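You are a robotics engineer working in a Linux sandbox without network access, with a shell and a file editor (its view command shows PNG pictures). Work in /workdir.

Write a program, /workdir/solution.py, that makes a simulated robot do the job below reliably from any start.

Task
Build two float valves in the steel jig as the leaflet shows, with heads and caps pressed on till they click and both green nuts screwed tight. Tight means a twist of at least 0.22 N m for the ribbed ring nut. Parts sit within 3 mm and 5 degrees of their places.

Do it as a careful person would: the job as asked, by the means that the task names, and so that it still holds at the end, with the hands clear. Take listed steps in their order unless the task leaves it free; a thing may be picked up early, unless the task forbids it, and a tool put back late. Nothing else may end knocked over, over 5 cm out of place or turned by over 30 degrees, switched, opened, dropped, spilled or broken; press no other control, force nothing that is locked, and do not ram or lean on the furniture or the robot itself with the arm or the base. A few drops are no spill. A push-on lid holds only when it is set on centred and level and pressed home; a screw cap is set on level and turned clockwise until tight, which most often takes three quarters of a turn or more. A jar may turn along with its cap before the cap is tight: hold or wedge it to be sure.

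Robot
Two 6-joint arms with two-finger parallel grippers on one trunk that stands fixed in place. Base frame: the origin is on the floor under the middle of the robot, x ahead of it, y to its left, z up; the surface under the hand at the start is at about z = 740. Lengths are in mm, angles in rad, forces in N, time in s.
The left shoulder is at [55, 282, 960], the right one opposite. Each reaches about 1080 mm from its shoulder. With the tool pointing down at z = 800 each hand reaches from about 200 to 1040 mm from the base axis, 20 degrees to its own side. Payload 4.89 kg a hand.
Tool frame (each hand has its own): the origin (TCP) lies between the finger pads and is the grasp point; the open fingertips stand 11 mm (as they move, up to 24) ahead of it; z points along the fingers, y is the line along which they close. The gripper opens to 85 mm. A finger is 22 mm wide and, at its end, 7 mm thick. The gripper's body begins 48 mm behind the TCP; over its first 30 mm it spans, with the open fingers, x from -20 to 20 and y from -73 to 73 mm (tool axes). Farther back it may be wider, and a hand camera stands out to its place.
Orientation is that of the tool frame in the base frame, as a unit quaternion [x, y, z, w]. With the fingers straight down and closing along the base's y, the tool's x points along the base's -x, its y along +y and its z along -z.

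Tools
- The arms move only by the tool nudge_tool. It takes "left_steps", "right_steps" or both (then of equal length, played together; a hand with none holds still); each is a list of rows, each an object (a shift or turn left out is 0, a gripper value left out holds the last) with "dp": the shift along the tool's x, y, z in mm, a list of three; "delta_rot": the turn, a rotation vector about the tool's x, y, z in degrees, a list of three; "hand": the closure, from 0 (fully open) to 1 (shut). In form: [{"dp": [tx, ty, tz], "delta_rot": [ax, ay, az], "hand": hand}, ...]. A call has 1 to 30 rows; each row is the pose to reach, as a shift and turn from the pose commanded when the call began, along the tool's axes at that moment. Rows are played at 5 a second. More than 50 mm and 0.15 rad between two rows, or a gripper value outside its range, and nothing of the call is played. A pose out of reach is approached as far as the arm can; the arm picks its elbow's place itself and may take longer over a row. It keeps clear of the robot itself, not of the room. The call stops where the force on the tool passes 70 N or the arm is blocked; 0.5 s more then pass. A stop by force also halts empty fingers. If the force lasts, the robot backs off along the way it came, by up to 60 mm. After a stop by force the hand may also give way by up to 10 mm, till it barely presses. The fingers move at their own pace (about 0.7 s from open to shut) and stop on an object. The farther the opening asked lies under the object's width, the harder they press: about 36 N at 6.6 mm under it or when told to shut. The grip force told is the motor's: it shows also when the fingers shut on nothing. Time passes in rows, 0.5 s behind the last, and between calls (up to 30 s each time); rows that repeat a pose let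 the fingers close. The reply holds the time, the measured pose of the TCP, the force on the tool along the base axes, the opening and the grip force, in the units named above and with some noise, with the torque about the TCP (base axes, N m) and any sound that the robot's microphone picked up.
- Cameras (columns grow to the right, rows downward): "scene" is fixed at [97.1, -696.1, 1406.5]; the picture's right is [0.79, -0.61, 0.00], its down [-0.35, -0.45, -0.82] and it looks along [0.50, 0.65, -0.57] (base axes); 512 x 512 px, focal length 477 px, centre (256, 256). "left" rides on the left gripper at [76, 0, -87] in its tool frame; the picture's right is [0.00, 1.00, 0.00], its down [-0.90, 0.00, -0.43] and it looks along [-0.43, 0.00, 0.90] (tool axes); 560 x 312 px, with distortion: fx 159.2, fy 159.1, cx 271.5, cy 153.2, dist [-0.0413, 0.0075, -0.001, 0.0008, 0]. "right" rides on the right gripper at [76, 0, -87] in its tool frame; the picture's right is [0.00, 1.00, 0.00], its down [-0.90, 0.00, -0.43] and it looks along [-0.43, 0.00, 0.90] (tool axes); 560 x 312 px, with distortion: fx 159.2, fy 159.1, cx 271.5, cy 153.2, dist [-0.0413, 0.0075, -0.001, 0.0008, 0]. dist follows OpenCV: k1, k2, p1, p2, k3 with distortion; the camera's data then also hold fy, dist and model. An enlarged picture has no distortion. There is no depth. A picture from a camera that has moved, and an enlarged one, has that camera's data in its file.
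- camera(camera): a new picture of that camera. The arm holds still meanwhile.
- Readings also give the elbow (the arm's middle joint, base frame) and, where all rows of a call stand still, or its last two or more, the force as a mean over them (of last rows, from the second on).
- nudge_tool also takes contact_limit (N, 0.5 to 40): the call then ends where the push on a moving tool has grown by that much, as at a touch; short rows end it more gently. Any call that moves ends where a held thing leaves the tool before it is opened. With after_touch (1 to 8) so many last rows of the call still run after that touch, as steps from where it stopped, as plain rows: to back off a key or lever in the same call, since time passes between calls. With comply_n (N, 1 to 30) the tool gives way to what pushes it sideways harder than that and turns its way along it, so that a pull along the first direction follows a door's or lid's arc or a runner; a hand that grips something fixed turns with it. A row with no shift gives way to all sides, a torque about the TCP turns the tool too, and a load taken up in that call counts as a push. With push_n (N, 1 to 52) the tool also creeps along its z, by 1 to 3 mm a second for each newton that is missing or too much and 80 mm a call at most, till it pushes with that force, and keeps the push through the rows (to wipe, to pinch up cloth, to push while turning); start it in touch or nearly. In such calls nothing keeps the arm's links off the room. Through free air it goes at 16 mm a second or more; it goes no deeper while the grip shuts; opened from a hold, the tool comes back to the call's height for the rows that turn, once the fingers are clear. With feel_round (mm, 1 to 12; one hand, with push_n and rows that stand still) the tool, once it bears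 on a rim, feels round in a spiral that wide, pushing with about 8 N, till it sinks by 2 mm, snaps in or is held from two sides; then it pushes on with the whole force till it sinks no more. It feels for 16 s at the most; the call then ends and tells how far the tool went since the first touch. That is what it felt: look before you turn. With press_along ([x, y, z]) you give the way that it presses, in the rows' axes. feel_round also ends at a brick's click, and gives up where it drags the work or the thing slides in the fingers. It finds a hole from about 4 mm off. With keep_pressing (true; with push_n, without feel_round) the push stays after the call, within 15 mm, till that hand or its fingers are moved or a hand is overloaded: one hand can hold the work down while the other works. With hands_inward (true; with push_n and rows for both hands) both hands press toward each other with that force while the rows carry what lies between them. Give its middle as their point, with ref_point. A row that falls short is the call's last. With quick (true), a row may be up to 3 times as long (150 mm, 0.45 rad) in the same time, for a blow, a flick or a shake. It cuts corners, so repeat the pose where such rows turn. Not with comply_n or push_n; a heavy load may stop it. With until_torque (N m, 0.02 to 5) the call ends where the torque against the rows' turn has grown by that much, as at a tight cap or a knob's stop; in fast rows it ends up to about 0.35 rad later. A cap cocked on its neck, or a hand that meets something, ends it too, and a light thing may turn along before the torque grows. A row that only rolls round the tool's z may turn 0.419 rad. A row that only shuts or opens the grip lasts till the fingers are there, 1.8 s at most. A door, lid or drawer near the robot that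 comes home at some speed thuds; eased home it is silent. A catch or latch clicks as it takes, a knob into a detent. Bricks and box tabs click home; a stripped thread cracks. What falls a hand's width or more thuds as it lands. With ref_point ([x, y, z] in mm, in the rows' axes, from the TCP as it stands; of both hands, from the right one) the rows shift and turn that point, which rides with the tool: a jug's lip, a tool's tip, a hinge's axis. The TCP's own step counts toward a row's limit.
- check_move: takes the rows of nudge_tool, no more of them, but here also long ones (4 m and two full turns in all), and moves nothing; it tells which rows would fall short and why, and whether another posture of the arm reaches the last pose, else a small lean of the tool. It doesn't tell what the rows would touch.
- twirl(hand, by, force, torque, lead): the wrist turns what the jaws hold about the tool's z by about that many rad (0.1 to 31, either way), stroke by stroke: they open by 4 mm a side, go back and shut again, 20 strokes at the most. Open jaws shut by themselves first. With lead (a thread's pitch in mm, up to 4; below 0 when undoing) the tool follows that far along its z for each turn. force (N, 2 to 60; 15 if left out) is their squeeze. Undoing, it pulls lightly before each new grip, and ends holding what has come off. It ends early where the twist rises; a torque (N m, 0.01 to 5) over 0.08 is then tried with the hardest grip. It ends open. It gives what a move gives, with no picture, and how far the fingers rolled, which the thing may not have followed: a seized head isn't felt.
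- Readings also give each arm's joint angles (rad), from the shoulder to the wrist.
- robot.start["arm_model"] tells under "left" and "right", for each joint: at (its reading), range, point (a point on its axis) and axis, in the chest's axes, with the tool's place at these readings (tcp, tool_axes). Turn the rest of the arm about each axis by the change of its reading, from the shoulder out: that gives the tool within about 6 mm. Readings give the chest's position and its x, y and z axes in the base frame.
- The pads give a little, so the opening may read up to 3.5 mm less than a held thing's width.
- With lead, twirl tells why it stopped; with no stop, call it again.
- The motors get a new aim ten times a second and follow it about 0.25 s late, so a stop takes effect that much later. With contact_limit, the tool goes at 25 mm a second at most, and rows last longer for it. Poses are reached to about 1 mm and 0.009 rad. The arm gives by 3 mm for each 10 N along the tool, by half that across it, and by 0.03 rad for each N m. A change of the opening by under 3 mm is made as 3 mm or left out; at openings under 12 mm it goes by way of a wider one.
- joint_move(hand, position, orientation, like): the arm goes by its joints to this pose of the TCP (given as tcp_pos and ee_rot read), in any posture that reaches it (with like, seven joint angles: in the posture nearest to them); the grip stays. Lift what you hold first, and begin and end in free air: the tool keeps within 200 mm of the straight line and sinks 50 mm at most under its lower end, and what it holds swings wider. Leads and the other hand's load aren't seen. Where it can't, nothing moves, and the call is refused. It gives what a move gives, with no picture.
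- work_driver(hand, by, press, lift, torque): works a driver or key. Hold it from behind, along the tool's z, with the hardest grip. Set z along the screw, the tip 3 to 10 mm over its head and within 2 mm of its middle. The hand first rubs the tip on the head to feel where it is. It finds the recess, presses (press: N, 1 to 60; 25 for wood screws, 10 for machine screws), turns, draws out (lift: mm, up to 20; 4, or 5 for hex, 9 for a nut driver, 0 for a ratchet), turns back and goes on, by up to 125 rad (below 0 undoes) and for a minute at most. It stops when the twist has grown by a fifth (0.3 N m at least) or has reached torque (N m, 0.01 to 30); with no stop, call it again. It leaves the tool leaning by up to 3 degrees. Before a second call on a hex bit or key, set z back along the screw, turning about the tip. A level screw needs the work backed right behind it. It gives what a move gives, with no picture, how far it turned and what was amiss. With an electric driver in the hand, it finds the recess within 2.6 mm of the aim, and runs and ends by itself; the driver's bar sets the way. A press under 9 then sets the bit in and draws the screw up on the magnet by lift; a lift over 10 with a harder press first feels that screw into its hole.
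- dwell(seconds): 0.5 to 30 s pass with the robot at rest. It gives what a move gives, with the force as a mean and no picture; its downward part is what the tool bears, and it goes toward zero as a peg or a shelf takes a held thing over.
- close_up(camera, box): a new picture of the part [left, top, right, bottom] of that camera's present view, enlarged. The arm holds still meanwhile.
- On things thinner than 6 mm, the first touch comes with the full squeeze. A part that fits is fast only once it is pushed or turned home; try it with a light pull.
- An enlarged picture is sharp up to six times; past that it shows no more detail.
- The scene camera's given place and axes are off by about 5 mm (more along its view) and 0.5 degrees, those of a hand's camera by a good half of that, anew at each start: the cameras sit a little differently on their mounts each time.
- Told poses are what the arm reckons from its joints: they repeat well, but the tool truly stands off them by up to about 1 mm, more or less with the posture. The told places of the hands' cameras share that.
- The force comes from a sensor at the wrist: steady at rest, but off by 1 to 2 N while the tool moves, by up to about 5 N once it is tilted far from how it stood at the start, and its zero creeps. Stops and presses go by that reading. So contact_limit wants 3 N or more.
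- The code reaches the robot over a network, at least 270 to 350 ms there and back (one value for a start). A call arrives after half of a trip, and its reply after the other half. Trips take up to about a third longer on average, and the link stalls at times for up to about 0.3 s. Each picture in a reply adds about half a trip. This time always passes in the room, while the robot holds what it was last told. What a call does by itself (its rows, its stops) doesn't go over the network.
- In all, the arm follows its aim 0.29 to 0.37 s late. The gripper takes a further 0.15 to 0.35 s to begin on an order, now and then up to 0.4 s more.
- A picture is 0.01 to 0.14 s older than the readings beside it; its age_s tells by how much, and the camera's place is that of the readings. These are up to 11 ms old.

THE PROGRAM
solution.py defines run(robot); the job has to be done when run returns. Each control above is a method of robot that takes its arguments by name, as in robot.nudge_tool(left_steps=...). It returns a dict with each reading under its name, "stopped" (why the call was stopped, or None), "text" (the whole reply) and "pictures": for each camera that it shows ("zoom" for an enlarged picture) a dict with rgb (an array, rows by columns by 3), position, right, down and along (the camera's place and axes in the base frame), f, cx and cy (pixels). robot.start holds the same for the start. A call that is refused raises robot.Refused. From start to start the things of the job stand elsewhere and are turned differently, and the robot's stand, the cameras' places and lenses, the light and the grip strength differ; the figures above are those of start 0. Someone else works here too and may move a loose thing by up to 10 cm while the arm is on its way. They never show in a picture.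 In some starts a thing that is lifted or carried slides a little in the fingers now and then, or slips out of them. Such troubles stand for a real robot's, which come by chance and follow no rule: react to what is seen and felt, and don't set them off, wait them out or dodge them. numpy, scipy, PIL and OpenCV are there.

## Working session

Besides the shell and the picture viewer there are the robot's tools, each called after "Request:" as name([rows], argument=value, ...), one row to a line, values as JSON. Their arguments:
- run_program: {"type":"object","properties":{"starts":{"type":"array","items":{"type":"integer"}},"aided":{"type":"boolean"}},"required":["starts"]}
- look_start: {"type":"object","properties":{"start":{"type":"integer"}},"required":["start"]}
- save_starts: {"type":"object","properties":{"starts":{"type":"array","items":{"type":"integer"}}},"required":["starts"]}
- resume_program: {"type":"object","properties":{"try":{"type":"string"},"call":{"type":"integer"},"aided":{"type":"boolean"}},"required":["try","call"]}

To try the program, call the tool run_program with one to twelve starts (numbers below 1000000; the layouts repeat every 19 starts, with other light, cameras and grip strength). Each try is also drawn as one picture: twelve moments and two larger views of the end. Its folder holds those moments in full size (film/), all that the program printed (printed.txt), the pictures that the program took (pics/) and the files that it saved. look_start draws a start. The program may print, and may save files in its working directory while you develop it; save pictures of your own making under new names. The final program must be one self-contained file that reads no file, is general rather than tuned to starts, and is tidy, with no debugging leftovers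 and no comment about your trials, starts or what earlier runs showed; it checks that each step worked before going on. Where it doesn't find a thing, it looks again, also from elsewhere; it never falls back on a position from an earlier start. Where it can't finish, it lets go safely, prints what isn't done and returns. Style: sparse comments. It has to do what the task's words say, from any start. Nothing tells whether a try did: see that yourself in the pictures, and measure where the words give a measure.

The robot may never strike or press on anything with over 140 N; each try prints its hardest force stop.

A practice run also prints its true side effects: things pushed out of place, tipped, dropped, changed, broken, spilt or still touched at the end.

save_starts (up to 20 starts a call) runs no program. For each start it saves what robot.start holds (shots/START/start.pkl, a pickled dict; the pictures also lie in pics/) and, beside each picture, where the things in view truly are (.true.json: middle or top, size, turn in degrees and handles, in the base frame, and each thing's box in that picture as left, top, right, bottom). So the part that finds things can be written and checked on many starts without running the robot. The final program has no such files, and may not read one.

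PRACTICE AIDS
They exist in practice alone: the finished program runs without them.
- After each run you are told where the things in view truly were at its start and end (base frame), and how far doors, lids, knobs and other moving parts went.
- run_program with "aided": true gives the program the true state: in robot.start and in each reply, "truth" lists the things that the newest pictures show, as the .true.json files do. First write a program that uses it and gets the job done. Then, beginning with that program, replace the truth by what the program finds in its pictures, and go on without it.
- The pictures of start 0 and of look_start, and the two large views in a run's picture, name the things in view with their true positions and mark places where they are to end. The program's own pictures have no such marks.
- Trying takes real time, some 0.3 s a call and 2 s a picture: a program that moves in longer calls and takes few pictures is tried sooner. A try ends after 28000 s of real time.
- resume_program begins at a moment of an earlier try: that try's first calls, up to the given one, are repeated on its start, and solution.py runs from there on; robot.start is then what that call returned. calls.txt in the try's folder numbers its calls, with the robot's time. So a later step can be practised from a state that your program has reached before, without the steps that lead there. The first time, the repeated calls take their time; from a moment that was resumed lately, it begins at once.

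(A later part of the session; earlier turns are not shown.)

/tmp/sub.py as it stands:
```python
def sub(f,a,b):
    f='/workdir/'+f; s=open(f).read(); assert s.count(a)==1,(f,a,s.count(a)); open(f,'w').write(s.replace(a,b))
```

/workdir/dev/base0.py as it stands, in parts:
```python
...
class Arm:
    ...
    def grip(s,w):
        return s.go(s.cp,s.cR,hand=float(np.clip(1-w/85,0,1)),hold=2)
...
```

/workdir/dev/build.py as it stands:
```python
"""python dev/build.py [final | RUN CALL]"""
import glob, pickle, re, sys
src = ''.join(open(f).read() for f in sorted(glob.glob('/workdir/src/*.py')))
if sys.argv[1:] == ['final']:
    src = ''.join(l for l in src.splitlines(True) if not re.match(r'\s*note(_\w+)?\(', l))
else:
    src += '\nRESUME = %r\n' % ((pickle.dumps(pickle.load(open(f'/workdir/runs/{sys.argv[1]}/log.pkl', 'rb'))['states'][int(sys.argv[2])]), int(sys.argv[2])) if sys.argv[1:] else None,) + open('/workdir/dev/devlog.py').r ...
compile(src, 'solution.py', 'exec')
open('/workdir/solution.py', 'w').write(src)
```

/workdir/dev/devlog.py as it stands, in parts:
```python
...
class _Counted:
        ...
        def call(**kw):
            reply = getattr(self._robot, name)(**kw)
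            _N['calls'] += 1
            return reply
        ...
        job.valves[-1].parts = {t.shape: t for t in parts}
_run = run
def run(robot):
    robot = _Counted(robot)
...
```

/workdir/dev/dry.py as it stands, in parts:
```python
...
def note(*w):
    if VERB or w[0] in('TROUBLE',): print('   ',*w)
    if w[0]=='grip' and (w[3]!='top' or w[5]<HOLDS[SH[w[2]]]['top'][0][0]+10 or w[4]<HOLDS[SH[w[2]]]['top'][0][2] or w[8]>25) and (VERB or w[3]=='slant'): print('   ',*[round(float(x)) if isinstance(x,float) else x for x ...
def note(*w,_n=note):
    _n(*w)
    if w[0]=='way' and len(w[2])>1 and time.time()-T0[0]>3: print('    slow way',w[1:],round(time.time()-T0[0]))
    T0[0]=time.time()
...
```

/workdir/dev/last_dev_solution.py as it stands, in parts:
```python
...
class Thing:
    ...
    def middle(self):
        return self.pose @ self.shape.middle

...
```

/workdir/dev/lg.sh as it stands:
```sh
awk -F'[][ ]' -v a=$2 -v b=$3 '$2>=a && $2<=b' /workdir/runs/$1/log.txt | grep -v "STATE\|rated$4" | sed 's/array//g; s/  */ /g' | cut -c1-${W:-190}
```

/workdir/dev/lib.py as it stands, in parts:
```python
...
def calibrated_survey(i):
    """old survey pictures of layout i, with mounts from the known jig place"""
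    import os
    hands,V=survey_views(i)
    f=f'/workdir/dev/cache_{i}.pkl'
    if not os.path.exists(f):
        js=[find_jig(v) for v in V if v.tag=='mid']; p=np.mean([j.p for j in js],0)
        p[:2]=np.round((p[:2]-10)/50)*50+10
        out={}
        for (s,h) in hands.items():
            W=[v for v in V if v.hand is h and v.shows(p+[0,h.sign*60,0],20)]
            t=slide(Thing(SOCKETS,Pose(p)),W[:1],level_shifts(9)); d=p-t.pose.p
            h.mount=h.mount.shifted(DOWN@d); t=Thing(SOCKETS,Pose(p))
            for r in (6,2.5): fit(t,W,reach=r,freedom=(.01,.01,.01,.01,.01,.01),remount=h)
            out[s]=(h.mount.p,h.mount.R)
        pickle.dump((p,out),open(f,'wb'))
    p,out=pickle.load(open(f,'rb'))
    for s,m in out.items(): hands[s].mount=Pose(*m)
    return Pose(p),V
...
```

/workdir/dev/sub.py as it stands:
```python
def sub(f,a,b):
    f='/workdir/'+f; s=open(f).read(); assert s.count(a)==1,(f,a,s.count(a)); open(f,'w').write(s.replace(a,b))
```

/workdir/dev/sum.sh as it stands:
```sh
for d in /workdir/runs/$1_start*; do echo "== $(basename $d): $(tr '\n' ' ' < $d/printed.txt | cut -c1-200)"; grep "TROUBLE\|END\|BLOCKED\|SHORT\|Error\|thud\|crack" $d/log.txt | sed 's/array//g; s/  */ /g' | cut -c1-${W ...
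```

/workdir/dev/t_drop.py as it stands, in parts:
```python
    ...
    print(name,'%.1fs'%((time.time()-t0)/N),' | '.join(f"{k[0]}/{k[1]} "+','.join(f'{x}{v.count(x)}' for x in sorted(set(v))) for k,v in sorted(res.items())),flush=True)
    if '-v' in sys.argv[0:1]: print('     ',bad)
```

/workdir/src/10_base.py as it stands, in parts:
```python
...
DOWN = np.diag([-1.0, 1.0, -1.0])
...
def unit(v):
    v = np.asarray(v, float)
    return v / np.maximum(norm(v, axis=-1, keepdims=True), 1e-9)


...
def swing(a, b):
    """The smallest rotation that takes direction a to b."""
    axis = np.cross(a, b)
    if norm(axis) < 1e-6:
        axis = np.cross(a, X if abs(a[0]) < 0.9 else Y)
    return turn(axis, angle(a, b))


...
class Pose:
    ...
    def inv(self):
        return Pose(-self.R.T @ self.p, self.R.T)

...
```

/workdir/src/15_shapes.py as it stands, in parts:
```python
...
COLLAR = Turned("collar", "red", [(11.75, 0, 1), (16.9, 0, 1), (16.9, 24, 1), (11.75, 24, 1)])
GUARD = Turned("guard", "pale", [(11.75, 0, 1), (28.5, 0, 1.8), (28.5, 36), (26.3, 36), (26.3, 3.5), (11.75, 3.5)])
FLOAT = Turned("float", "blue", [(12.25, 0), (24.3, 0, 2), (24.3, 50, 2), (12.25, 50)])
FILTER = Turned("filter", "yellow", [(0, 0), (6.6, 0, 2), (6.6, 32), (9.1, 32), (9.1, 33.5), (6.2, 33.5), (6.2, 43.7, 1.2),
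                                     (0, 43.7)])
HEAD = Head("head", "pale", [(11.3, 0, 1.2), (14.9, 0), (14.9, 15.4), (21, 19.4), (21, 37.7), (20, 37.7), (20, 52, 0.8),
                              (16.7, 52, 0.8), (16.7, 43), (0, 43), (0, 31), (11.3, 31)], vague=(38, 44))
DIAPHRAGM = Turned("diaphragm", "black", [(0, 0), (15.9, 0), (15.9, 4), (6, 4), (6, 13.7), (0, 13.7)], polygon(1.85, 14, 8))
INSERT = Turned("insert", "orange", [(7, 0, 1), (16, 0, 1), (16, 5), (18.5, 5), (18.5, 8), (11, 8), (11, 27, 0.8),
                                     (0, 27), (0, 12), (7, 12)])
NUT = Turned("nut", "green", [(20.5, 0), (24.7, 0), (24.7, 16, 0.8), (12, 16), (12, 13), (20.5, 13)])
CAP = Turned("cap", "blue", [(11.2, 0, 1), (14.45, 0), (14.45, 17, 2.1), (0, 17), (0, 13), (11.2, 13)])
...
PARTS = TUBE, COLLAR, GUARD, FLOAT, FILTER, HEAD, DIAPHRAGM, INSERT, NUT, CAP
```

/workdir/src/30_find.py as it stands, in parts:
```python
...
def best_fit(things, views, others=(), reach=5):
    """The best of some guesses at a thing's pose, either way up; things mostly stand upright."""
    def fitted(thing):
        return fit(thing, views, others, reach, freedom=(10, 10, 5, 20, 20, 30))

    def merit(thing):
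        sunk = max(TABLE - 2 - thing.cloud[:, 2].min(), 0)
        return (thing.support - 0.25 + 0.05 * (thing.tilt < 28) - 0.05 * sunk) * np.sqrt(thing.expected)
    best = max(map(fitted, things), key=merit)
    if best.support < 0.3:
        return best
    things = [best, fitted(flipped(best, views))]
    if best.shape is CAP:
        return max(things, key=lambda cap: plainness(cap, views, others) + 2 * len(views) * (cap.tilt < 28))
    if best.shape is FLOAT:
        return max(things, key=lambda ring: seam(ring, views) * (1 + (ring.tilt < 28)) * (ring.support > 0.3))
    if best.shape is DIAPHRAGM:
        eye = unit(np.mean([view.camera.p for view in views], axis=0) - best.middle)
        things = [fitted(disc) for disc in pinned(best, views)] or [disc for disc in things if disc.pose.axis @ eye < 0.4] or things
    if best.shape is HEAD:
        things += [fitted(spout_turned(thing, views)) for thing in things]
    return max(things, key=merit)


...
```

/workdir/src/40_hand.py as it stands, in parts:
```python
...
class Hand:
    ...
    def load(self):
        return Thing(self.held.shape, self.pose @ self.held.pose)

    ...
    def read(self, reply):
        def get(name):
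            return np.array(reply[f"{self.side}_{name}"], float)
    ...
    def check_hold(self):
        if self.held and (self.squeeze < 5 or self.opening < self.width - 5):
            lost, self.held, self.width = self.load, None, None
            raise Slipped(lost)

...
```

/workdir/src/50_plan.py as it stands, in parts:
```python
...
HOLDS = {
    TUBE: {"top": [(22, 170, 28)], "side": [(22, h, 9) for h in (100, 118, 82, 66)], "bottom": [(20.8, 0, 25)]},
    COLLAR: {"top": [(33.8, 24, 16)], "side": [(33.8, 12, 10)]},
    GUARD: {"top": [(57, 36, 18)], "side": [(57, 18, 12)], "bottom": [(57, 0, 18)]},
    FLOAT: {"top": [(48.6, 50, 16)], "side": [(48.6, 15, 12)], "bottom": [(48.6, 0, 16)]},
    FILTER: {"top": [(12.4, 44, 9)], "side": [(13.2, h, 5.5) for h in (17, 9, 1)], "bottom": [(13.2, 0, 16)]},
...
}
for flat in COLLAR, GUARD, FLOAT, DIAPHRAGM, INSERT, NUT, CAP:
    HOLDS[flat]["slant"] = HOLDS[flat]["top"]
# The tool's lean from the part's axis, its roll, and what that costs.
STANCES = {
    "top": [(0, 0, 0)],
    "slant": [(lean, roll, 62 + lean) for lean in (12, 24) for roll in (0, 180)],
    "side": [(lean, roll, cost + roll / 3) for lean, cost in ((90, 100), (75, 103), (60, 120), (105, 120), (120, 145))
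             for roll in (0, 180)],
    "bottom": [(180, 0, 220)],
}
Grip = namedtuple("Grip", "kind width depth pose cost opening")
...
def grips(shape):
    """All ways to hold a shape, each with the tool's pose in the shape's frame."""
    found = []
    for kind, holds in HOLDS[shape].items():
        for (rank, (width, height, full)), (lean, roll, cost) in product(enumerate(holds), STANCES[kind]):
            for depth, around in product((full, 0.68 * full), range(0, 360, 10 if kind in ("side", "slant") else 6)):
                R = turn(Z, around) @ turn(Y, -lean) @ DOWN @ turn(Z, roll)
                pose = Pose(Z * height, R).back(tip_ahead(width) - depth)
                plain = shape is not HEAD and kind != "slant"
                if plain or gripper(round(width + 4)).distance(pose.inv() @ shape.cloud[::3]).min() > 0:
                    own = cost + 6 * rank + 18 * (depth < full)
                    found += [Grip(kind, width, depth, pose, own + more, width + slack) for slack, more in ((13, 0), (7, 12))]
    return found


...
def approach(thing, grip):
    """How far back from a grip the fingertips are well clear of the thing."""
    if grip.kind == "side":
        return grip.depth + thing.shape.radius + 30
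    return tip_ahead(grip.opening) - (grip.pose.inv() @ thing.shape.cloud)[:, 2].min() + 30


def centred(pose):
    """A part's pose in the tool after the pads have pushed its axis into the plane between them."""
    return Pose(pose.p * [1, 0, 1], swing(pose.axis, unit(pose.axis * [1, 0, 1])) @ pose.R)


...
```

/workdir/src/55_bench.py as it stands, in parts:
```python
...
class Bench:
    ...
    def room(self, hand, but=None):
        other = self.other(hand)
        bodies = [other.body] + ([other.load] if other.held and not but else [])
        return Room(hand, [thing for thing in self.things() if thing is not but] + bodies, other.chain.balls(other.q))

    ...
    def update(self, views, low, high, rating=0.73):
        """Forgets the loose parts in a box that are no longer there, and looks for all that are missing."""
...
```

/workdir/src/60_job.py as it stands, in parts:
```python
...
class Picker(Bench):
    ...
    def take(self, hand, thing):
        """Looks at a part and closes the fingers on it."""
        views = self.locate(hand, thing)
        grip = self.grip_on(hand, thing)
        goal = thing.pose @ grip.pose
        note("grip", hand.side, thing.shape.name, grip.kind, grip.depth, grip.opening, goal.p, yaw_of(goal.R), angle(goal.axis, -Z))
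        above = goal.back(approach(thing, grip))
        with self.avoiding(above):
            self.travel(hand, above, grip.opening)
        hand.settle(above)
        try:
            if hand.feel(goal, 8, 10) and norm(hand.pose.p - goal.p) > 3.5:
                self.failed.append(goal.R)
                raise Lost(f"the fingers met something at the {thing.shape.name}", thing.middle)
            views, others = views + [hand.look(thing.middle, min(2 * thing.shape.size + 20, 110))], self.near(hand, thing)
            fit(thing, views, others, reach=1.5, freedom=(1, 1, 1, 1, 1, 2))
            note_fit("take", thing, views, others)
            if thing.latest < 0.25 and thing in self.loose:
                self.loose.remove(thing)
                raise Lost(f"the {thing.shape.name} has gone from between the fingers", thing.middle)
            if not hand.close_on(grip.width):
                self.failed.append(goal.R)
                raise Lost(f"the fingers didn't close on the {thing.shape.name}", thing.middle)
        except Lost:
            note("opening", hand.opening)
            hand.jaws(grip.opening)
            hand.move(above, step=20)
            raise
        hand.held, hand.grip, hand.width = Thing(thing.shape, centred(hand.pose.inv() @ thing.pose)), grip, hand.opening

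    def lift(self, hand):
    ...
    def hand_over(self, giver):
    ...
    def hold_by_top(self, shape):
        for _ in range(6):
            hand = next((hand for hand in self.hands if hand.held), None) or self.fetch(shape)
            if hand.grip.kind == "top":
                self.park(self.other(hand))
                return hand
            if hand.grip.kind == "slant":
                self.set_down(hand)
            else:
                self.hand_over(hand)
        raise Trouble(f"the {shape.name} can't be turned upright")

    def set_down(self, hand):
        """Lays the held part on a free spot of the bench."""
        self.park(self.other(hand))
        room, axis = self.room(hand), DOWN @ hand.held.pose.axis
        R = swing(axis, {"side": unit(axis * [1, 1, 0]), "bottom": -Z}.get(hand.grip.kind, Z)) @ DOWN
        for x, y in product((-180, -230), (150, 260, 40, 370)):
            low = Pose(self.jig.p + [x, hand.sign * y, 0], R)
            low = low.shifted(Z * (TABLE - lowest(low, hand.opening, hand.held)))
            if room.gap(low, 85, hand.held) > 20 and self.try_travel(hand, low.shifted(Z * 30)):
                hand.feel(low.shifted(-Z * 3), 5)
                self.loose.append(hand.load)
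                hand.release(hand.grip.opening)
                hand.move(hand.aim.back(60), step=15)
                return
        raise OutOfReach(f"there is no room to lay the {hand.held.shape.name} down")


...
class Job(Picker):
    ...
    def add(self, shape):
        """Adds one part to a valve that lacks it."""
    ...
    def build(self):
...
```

```bash
cd /workdir && bash dev/lg.sh 047_start79 560 700 | head -90; cat runs/047_start79/printed.txt | head; ls runs/047_start79/film
```

```text
[560 736s] way left [([ 644., -15., 1010.])]
[562 740s] found [('filter', ([555., 92., 749.]), 84, 0.81)]
[563 740s] way left [([ 540., 289., 1050.])]
[565 750s] way right [([ 506., -389., 854.])]
[568 754s] way right [([ 580., -440., 854.])]
[571 756s] way right [([ 532., -431., 854.])]
[573 759s] fit 47 locate filter [ 531.2 -431.8 768.4] tilt 0.0 support 0.73 latest 0.72
[573 759s] grip right filter top 9 25.4 [ 531.2 -431.8 805.7] 57.04 0.0
[574 759s] way right [([ 531., -432., 844.])]
[579 767s] fit 48 take filter [ 531.1 -431.9 768.5] tilt 0.23 support 0.77 latest 0.76
[582 771s] way right [([ 531., -432., 874.]), ([ 655., -76., 1010.])]
[585 775s] way right [([ 655., -126., 1010.])]
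[587 778s] fit 49 mate tube [ 609.7 -100.8 842.1] tilt 0.14 support 0.79 latest 0.77
[587 778s] mate [ 610.1 -100.7 927. ] [ 609.9 -100.8 927.1]
[588 778s] fit 50 hold filter [ 654.6 -125. 973.3] tilt 1.07 support 0.71 latest 0.71
[588 778s] in hand [-0.2 0. 58.5] [-0.7 0.6 59.1] 1.12
[589 778s] way right [([ 610., -101., 1006.])]
[596 791s] set on filter right bottom [ 610.2 -100. 895.2] seat 895 drop -1.0 [ 0.8 -0.8 3.6]
[597 792s] reply right [ 610.6 -100.6 954.3] F [ 1.4 -0.3 0.8] open 12.0 stopped in row 3 (right hand): the force on the tool changed by as much as was asked; the commanded pose now l 
[598 792s] fit 51 centre filter [ 610.5 -100.9 916.8] tilt 0.01 support 0.66 latest 0.66
[598 792s] off centre [73.4 -3.1] 0.59 0.66
[598 792s] at [ 6106. -1006. 9543.1]
[600 796s] reply right [ 610. -100.8 954.4] F [ 1.2 -0.2 0.3] open 12.0 stopped in row 4 (right hand): the force on the tool changed by as much as was asked; the commanded pose now l 
[601 796s] fit 52 centre filter [ 609.6 -100.8 916.9] tilt 0.01 support 0.66 latest 0.66
[601 796s] off centre [ 2.3 -1.3] 0.59 0.66
[601 796s] at [ 6100. -1008. 9544.1]
[602 798s] let go right [ 610. -100.8 954.4] 13.5 [ 1.3 0. -0.2]
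[604 800s] way right [([630., -56., 994.])]
[607 802s] way right [([ 630., -146., 994.])]
[609 805s] fit 53 inspect filter [ 610.1 -100.8 916.9] tilt 0.01 support 0.79 latest 0.78
[609 805s] inspect filter right [0.2 0. 0.1] 0.79 free [0. 0.1 0.3] 0.45 0.8
[609 805s] fit 54 centre filter [ 610.1 -100.8 917. ] tilt 0.02 support 0.8 latest 0.79
[609 805s] off centre [14. -4.7] 0.6 0.8
[610 805s] way right [([ 540., -371., 1050.])]
[612 815s] way left [([575., 137., 853.])]
[615 821s] way left [([555., 92., 853.])]
[618 823s] way left [([530., 127., 863.])]
[620 825s] fit 55 locate filter [555.7 91.6 747.8] tilt 85.65 support 0.68 latest 0.62
[620 825s] TROUBLE there is no way to grip the filter
[621 825s] way left [([ 496., -18., 1010.])]
[624 832s] way left [([ 496., 202., 1010.])]
[627 835s] way left [([ 556., 92., 1010.])]
[630 838s] way left [([ 626., 202., 1010.])]
[633 840s] way left [([ 626., -18., 1010.])]
[636 843s] way left [([575., 137., 957.]), ([575., 137., 852.])]
[639 857s] way left [([555., 92., 852.])]
[642 860s] way left [([530., 127., 862.])]
[644 862s] fit 56 locate filter [555.5 91.7 748.4] tilt 85.51 support 0.69 latest 0.63
[644 862s] TROUBLE there is no way to grip the filter
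[645 862s] way left [([ 495., -18., 1010.])]
[648 868s] way left [([ 495., 202., 1010.])]
[651 872s] way left [([ 555., 92., 1010.])]
[654 874s] way left [([ 625., 202., 1010.])]
[657 877s] way left [([ 625., -18., 1010.])]
[660 880s] way left [([575., 137., 957.]), ([575., 137., 852.])]
[663 894s] way left [([555., 92., 852.])]
[666 896s] way left [([530., 127., 862.])]
[668 899s] fit 57 locate filter [555.6 91.6 748.2] tilt 85.52 support 0.7 latest 0.66
[668 899s] TROUBLE there is no way to grip the filter
[669 899s] way left [([ 496., -18., 1010.])]
[672 905s] way left [([ 496., 202., 1010.])]
[675 908s] way left [([ 556., 92., 1010.])]
[678 911s] way left [([ 626., 202., 1010.])]
[681 914s] way left [([ 626., -18., 1010.])]
[684 917s] way left [([575., 137., 957.]), ([575., 137., 852.])]
[687 931s] way left [([555., 92., 852.])]
[690 933s] way left [([530., 127., 862.])]
[692 936s] fit 58 locate filter [555.3 91.8 748.9] tilt 85.17 support 0.72 latest 0.68
[692 936s] TROUBLE there is no way to grip the filter
[693 936s] way left [([ 495., -18., 1010.])]
[696 942s] way left [([ 495., 202., 1010.])]
[699 945s] way left [([ 555., 92., 1010.])]
The job isn't done: there is no way to grip the filter.
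The left valve isn't done: it lacks the filter; it lacks the head; it lacks the diaphragm; it lacks the insert; it lacks the nut; it lacks the cap.
The right valve isn't done: it lacks the head; it lacks the diaphragm; it lacks the insert; it lacks the nut; it lacks the cap.
00_0s.png
01_40s.png
02_80s.png
03_115s.png
04_189s.png
05_260s.png
06_360s.png
07_498s.png
08_683s.png
09_800s.png
10_940s.png
11_1091s.png
```

```bash
cd /workdir && W=170 bash dev/sum.sh 047 | head -70
```

```text
== 047_start76: The left valve has all its parts. The right valve has all its parts. 
[553 762s] TROUBLE the head slipped from the fingers
[889 1220s] TROUBLE the nut slipped from the fingers
[1168 1821s] END cpu 87.3 real 1602.77 MB 262
== 047_start78: The left valve has all its parts. The right valve has all its parts. 
[248 372s] TROUBLE the collar has gone from between the fingers
[1171 1913s] END cpu 80.46 real 1588.58 MB 275
== 047_start79: The job isn't done: there is no way to grip the filter. The left valve isn't done: it lacks the filter; it lacks the head; it lacks the diaphragm; it lacks the insert; it lacks the nut; it lacks the c
[236 321s] TROUBLE there is no way to grip the collar
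[303 403s] TROUBLE there is no way to grip the collar
[547 724s] TROUBLE the filter slipped from the fingers
[620 825s] TROUBLE there is no way to grip the filter
[644 862s] TROUBLE there is no way to grip the filter
[668 899s] TROUBLE there is no way to grip the filter
[692 936s] TROUBLE there is no way to grip the filter
[716 972s] TROUBLE there is no way to grip the filter
[740 1010s] TROUBLE there is no way to grip the filter
[764 1048s] TROUBLE there is no way to grip the filter
[788 1084s] TROUBLE there is no way to grip the filter
[790 1091s] END cpu 171.72 real 822.16 MB 257
== 047_start80: The left valve has all its parts. The right valve has all its parts. 
[498 704s] TROUBLE the filter doesn't sit right on the left valve
[1152 1817s] END cpu 77.84 real 1597.59 MB 266
== 047_start82: The left valve has all its parts. The right valve has all its parts. 
[576 791s] TROUBLE the filter doesn't sit right on the left valve
[623 848s] TROUBLE the filter doesn't sit right on the left valve
[1202 1829s] END cpu 82.54 real 1598.73 MB 257
== 047_start83: The left valve has all its parts. The right valve has all its parts. 
[415 573s] TROUBLE the float has gone from its place
[448 613s] TROUBLE the fingers met something at the float
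[800 1095s] TROUBLE the diaphragm has gone from its place
[1191 1825s] END cpu 97.24 real 1607.46 MB 265
== 047_start85: The left valve has all its parts. The right valve has all its parts. 
[1101 1736s] END cpu 82.69 real 1507.82 MB 258
== 047_start86: The left valve has all its parts. The right valve has all its parts. 
[580 808s] TROUBLE the filter doesn't sit right on the left valve
[627 866s] TROUBLE the filter doesn't sit right on the left valve
[671 920s] TROUBLE the filter doesn't sit right on the left valve
[1048 1436s] TROUBLE the nut has gone from its place
[1322 2024s] END cpu 85.37 real 1627.15 MB 271
== 047_start87: The left valve has all its parts. The right valve has all its parts. 
[238 367s] TROUBLE the collar has gone from between the fingers
[607 908s] TROUBLE the filter doesn't sit right on the left valve
[1183 1971s] END cpu 85.18 real 1600.44 MB 267
== 047_start88: The left valve has all its parts. The right valve has all its parts. 
[1131 1816s] END cpu 84.23 real 1530.79 MB 268
== 047_start89: The left valve has all its parts. The right valve has all its parts. 
[708 996s] TROUBLE the diaphragm has gone from its place
[1110 1740s] END cpu 81.29 real 1486.79 MB 326
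== 047_start90: The left valve has all its parts. The right valve has all its parts. 
[835 1126s] TROUBLE the insert has gone from its place
[1135 1735s] END cpu 83.53 real 1515.71 MB 262
```

```bash
cd /workdir && cp -r src /tmp/src_047 && cat > /tmp/e.py <<'EOF'
exec(open('/workdir/dev/sub.py').read())
sub('src/50_plan.py','''for flat in COLLAR, GUARD, FLOAT, DIAPHRAGM, INSERT, NUT, CAP:
    HOLDS[flat]["slant"] = HOLDS[flat]["top"]
''','''# Makeshift holds, which only serve to lay a part down where there is more room.
for part in PARTS[1:]:
    HOLDS[part].update(slant=HOLDS[part]["top"], ends=[(part.height, part.height / 2, 5.5)])
''')
sub('src/50_plan.py','''    "slant": [(lean, roll, 62 + lean) for lean in (12, 24) for roll in (0, 180)],
''','''    "slant": [(lean, roll, 62 + lean) for lean in (12, 24, 36, 48) for roll in (0, 180)],
''')
sub('src/50_plan.py','''    "bottom": [(180, 0, 220)],
''','''    "bottom": [(180, 0, 220)] + [(180 - lean, roll, 250 + lean) for lean in (15, 30, 45) for roll in (0, 180)],
    "ends": [(90, 90, 300), (90, -90, 300)],
''')
sub('src/50_plan.py','''range(0, 360, 10 if kind in ("side", "slant") else 6)):''','''range(0, 360, 10 if lean % 180 else 6)):''')
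sub('src/50_plan.py','''                plain = shape is not HEAD and kind != "slant"
''','''                plain = shape is not HEAD and (kind == "side" or lean % 180 == 0)
''')
sub('src/50_plan.py','''    if grip.kind == "side":
        return grip.depth''','''    if grip.kind in ("side", "ends"):
        return grip.depth''')
EOF
python /tmp/e.py && python dev/build.py && head -30 dev/lib.py && export OMP_NUM_THREADS=1 OPENBLAS_NUM_THREADS=1 && (timeout 550 python dev/t_drop.py 40 filter diaphragm insert nut cap > /tmp/d1 2>&1 & timeout 550 python dev/t_drop.py 40 head collar guard float tube > /tmp/d2 2>&1; wait; cat /tmp/d1 /tmp/d2)
```

```text
import sys,glob,pickle,time
sys.path.insert(0,'/workdir')
from tr import truth
def note(*a): pass
def note_view(v,p): v.picture=p
note_fit=note_reply=note_state=note_short=note_check=note
exec(''.join(open(f).read()+'\n' for f in sorted(glob.glob('/workdir/src/*.py'))),globals())
np.set_printoptions(precision=2, suppress=True, linewidth=200)
def survey_log(i):
    return pickle.load(open(glob.glob(f'/workdir/runs/01[123]_start{i}/log.pkl')[0],'rb'))
from PIL import Image, ImageDraw
class FakeHand:
    def __init__(s,side): s.side=side; s.mount=MOUNT; s.balance=np.ones(3); s.opening=85; s.shift=np.zeros(3); s.sign=1 if side=='left' else -1
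def views_of(L,hands):
    out=[]
    for l in L:
        h=hands[l['side']]; h.opening=l.get('opening',85); v=View(l['pic'],h); v.tag=l['tag']; v.log=l; out.append(v)
    return out
def survey_views(i):
    hands={s:FakeHand(s) for s in ('left','right')}
    V=views_of(survey_log(i),hands)
    for v in V:
        if v.tag=='mid': v.hand.balance=v.white_balance()
    return hands,V
def run_views(name,start):
    hands,_=survey_views(start)
    return hands,views_of(pickle.load(open(f'/workdir/runs/{name}/log.pkl','rb')),hands)
def montage(ims,cols,out='/tmp/a.png'):
    w=max(i.size[0] for i in ims); h=max(i.size[1] for i in ims)
    W=Image.new('RGB',(w*cols,h*((len(ims)+cols-1)//cols)))
filter 3.6s lie/off NONE4,side23 | lie/plate NONE5,ends1,side6,slant1
diaphragm 2.1s down/off bottom11 | down/plate NONE1,bottom5 | lie/off bottom3,side3 | lie/plate NONE1,bottom3,side1 | up/off slant5,top3 | up/plate slant4
insert 1.5s down/off bottom9 | down/plate bottom7 | lie/off side5 | lie/plate NONE1,ends2,side5 | up/off slant2,top4 | up/plate NONE1,slant4
nut 1.3s down/off bottom7 | down/plate bottom3 | lie/off side8 | lie/plate NONE1,side2,slant1 | up/off slant1,top12 | up/plate NONE1,slant4
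cap 2.2s down/off bottom8 | down/plate NONE1,bottom4 | lie/off ends1,side6 | lie/plate NONE2,bottom1,side4 | up/off slant6,top3 | up/plate slant4
head 0.9s down/off bottom10 | down/plate bottom5 | lie/off side5 | lie/plate NONE1,ends1,side4,slant1 | up/off top8 | up/plate NONE1,slant2,top2
collar 0.4s down/off NONE8 | down/plate NONE7 | lie/off ends1,side6 | lie/plate NONE1,ends3,side3 | up/off top8 | up/plate slant2,top1
guard 0.4s down/off bottom3 | down/plate bottom2 | lie/off side8 | lie/plate bottom1,side5,slant1 | up/off top10 | up/plate slant3,top7
float 0.5s down/off bottom9 | down/plate bottom5 | lie/off side9 | lie/plate bottom3,side1 | up/off top7 | up/plate slant3,top3
tube 0.5s lie/off side26 | lie/plate NONE1,side13
```

```bash
cd /workdir && sed -i "s/        if not g: bad.append.*/        if not g: bad.append((cls[0],*(t.middle-job.jig.p)[:2].round().astype(int).tolist(),int(wrap(heading(t.pose.axis),180))))/; s/    if '-v' in sys.argv\[0:1\]: print/    print/" dev/t_drop.py && export OMP_NUM_THREADS=1 OPENBLAS_NUM_THREADS=1 && (timeout 550 python dev/t_drop.py 80 filter > /tmp/d1 2>&1 & timeout 550 python dev/t_drop.py 40 cap insert diaphragm nut > /tmp/d2 2>&1; wait; cat /tmp/d1 /tmp/d2)
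```

```text
filter 2.8s lie/off NONE6,ends5,side44 | lie/plate NONE8,ends3,side12,slant2
      [('l', 83, -11, -52), ('l', 32, 88, -81), ('l', -40, 77, 59), ('l', 34, -28, 81), ('l', -41, 31, -66), ('l', -83, 93, -73), ('l', 77, 42, -85), ('l', -28, -9, -19), ('l', 79, 93, -75), ('l', -7, -163, 42), ('l', 5, -8, 87), ('l', 16, -147, 49), ('l', -40, 77, 78), ('l', 51, -37, -40)]
cap 2.4s down/off bottom8 | down/plate NONE1,bottom4 | lie/off ends1,side6 | lie/plate NONE2,bottom1,side4 | up/off slant6,top3 | up/plate slant4
      [('d', -20, 20, -62), ('l', 6, -16, -29), ('l', 36, -18, -28)]
insert 1.6s down/off bottom9 | down/plate bottom7 | lie/off side5 | lie/plate NONE1,ends2,side5 | up/off slant2,top4 | up/plate NONE1,slant4
      [('u', 2, 4, 0), ('l', 36, -18, -44)]
diaphragm 2.0s down/off bottom11 | down/plate NONE1,bottom5 | lie/off bottom3,side3 | lie/plate NONE1,bottom3,side1 | up/off slant5,top3 | up/plate slant4
      [('d', -20, 20, -62), ('l', 6, -16, -29)]
nut 1.2s down/off bottom7 | down/plate bottom3 | lie/off side8 | lie/plate NONE1,side2,slant1 | up/off slant1,top12 | up/plate NONE1,slant4
      [('l', 36, -18, -28), ('u', -28, -9, 0)]
```

```bash
cd /workdir && cat > /tmp/e.py <<'EOF'
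exec(open('/workdir/dev/sub.py').read())
sub('src/50_plan.py','''    HOLDS[part].update(slant=HOLDS[part]["top"], ends=[(part.height, part.height / 2, 5.5)])
''','''    HOLDS[part].update(slant=HOLDS[part]["top"], ends=[(part.height, part.height / 2, 5.5)])
HOLDS[FILTER]["corner"] = [(13.2, 17, 0.5)]
''')
sub('src/50_plan.py','''    "ends": [(90, 90, 300), (90, -90, 300)],
''','''    "ends": [(90, 90, 300), (90, -90, 300)],
    "corner": [(lean, roll, 320) for lean in (55, 65, 115, 125) for roll in (0, 180)],
''')
sub('src/50_plan.py','''    if grip.kind in ("side", "ends"):
        return grip.depth''','''    if grip.kind in ("side", "ends", "corner"):
        return grip.depth''')
sub('src/50_plan.py','''def centred(pose):
    """A part's pose in the tool after the pads have pushed its axis into the plane between them."""
    return Pose(pose.p * [1, 0, 1], swing(pose.axis, unit(pose.axis * [1, 0, 1])) @ pose.R)
''','''def squared(pose, grip):
    """A part's pose in the tool after the pads have pushed it square and into the middle."""
    axis = unit(pose.axis * (Y if grip.kind == "ends" else X + Z))
    return Pose([pose.p[0], grip.pose.inv().p[1], pose.p[2]], swing(pose.axis, axis) @ pose.R)
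''')
sub('src/60_job.py','''        hand.held, hand.grip, hand.width = Thing(thing.shape, centred(hand.pose.inv() @ thing.pose)), grip, hand.opening
''','''        hand.held, hand.grip, hand.width = Thing(thing.shape, squared(hand.pose.inv() @ thing.pose, grip)), grip, hand.opening
''')
sub('src/60_job.py','''            if hand.grip.kind == "slant":
                self.set_down(hand)
            else:
                self.hand_over(hand)
''','''            if hand.grip.kind in ("side", "bottom"):
                self.hand_over(hand)
            else:
                self.set_down(hand)
''')
sub('src/60_job.py','''        R = swing(axis, {"side": unit(axis * [1, 1, 0]), "bottom": -Z}.get(hand.grip.kind, Z)) @ DOWN
''','''        R = swing(axis, {"top": Z, "slant": Z, "bottom": -Z}.get(hand.grip.kind, unit(axis * [1, 1, 0]))) @ DOWN
''')
sub('src/30_find.py','''    if best.shape is CAP:
        return max(things, key=lambda cap''','''    if best.shape is COLLAR:
        return min(things, key=lambda ring: ring.tilt)
    if best.shape is CAP:
        return max(things, key=lambda cap''')
sub('dev/devlog.py','''_run = run
''','''if DROPS:
    _play, _tried = Hand.play, set()
    def _dropping(self, poses, opening=None, **options):
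        names = [f.name for f in traceback.extract_stack()]
        if self.held and self.held.shape not in _tried and 'aim_at' in names and 'travel' in names and len(poses) > 4:
            _tried.add(self.held.shape)
            rng = np.random.default_rng(int(abs(self.pose.p.sum()) * 1000))
            if rng.random() < DROPS:
                k = int(rng.integers(1, len(poses) - 2))
                steps = self.steps(poses[:k + 3])
                for row in steps[self.side + '_steps'][max(k - 2, 0):]:
                    row['hand'] = 1 - min(self.width + 14, 85) / 85
                self.read(self.call('nudge_tool', **steps))
                self.aim = self.pose
                note('TEST DROP', self.held.shape.name, poses[k].p, self.load.middle)
                self.squeeze = 0
                self.check_hold()
        return _play(self, poses, opening, **options)
    Hand.play = _dropping
_run = run
''')
sub('dev/build.py','''    src += '\\nRESUME''','''    import os
    src += '\\nDROPS = %s' % os.environ.get('DROPS', 0)
    src += '\\nRESUME''')
EOF
python /tmp/e.py && python dev/build.py && export OMP_NUM_THREADS=1 OPENBLAS_NUM_THREADS=1 && (timeout 550 python dev/t_drop.py 80 filter > /tmp/d1 2>&1 & timeout 550 python dev/dry.py 0 3 21 22 > /tmp/d2 2>&1; wait; cat /tmp/d1 /tmp/d2)
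```

```text
filter 2.7s lie/off NONE4,corner3,ends4,side44 | lie/plate NONE7,corner3,ends1,side12,slant2
      [('l', 32, 88, -81), ('l', -40, 77, 59), ('l', 34, -28, 81), ('l', -41, 31, -66), ('l', 77, 42, -85), ('l', -28, -9, -19), ('l', 79, 93, -75), ('l', -7, -163, 42), ('l', 5, -8, 87), ('l', 16, -147, 49), ('l', -40, 77, 78)]
layout 0 0 [610. -40. 800.]
    views 18 cpu 23 calls 490 sim 1039 s spouts [0, 0]
layout 3 3 [610. -40. 800.]
    slow way ('left', [array([581., 120., 923.]), array([581., 120., 923.]), array([485., -90., 960.])]) 34
    views 18 cpu 57 calls 523 sim 1129 s spouts [0, 0]
layout 21 2 [610. -40. 800.]
    views 18 cpu 23 calls 523 sim 1135 s spouts [0, 0]
layout 22 3 [610. -40. 800.]
    slow way ('left', [array([581., 120., 923.]), array([581., 120., 923.]), array([485., -90., 960.])]) 33
    views 18 cpu 55 calls 523 sim 1126 s spouts [0, 0]
```

```bash
cd /workdir && DROPS=0.55 python dev/build.py && grep -n "^DROPS" solution.py
```

```text
2045:DROPS = 0.55
```

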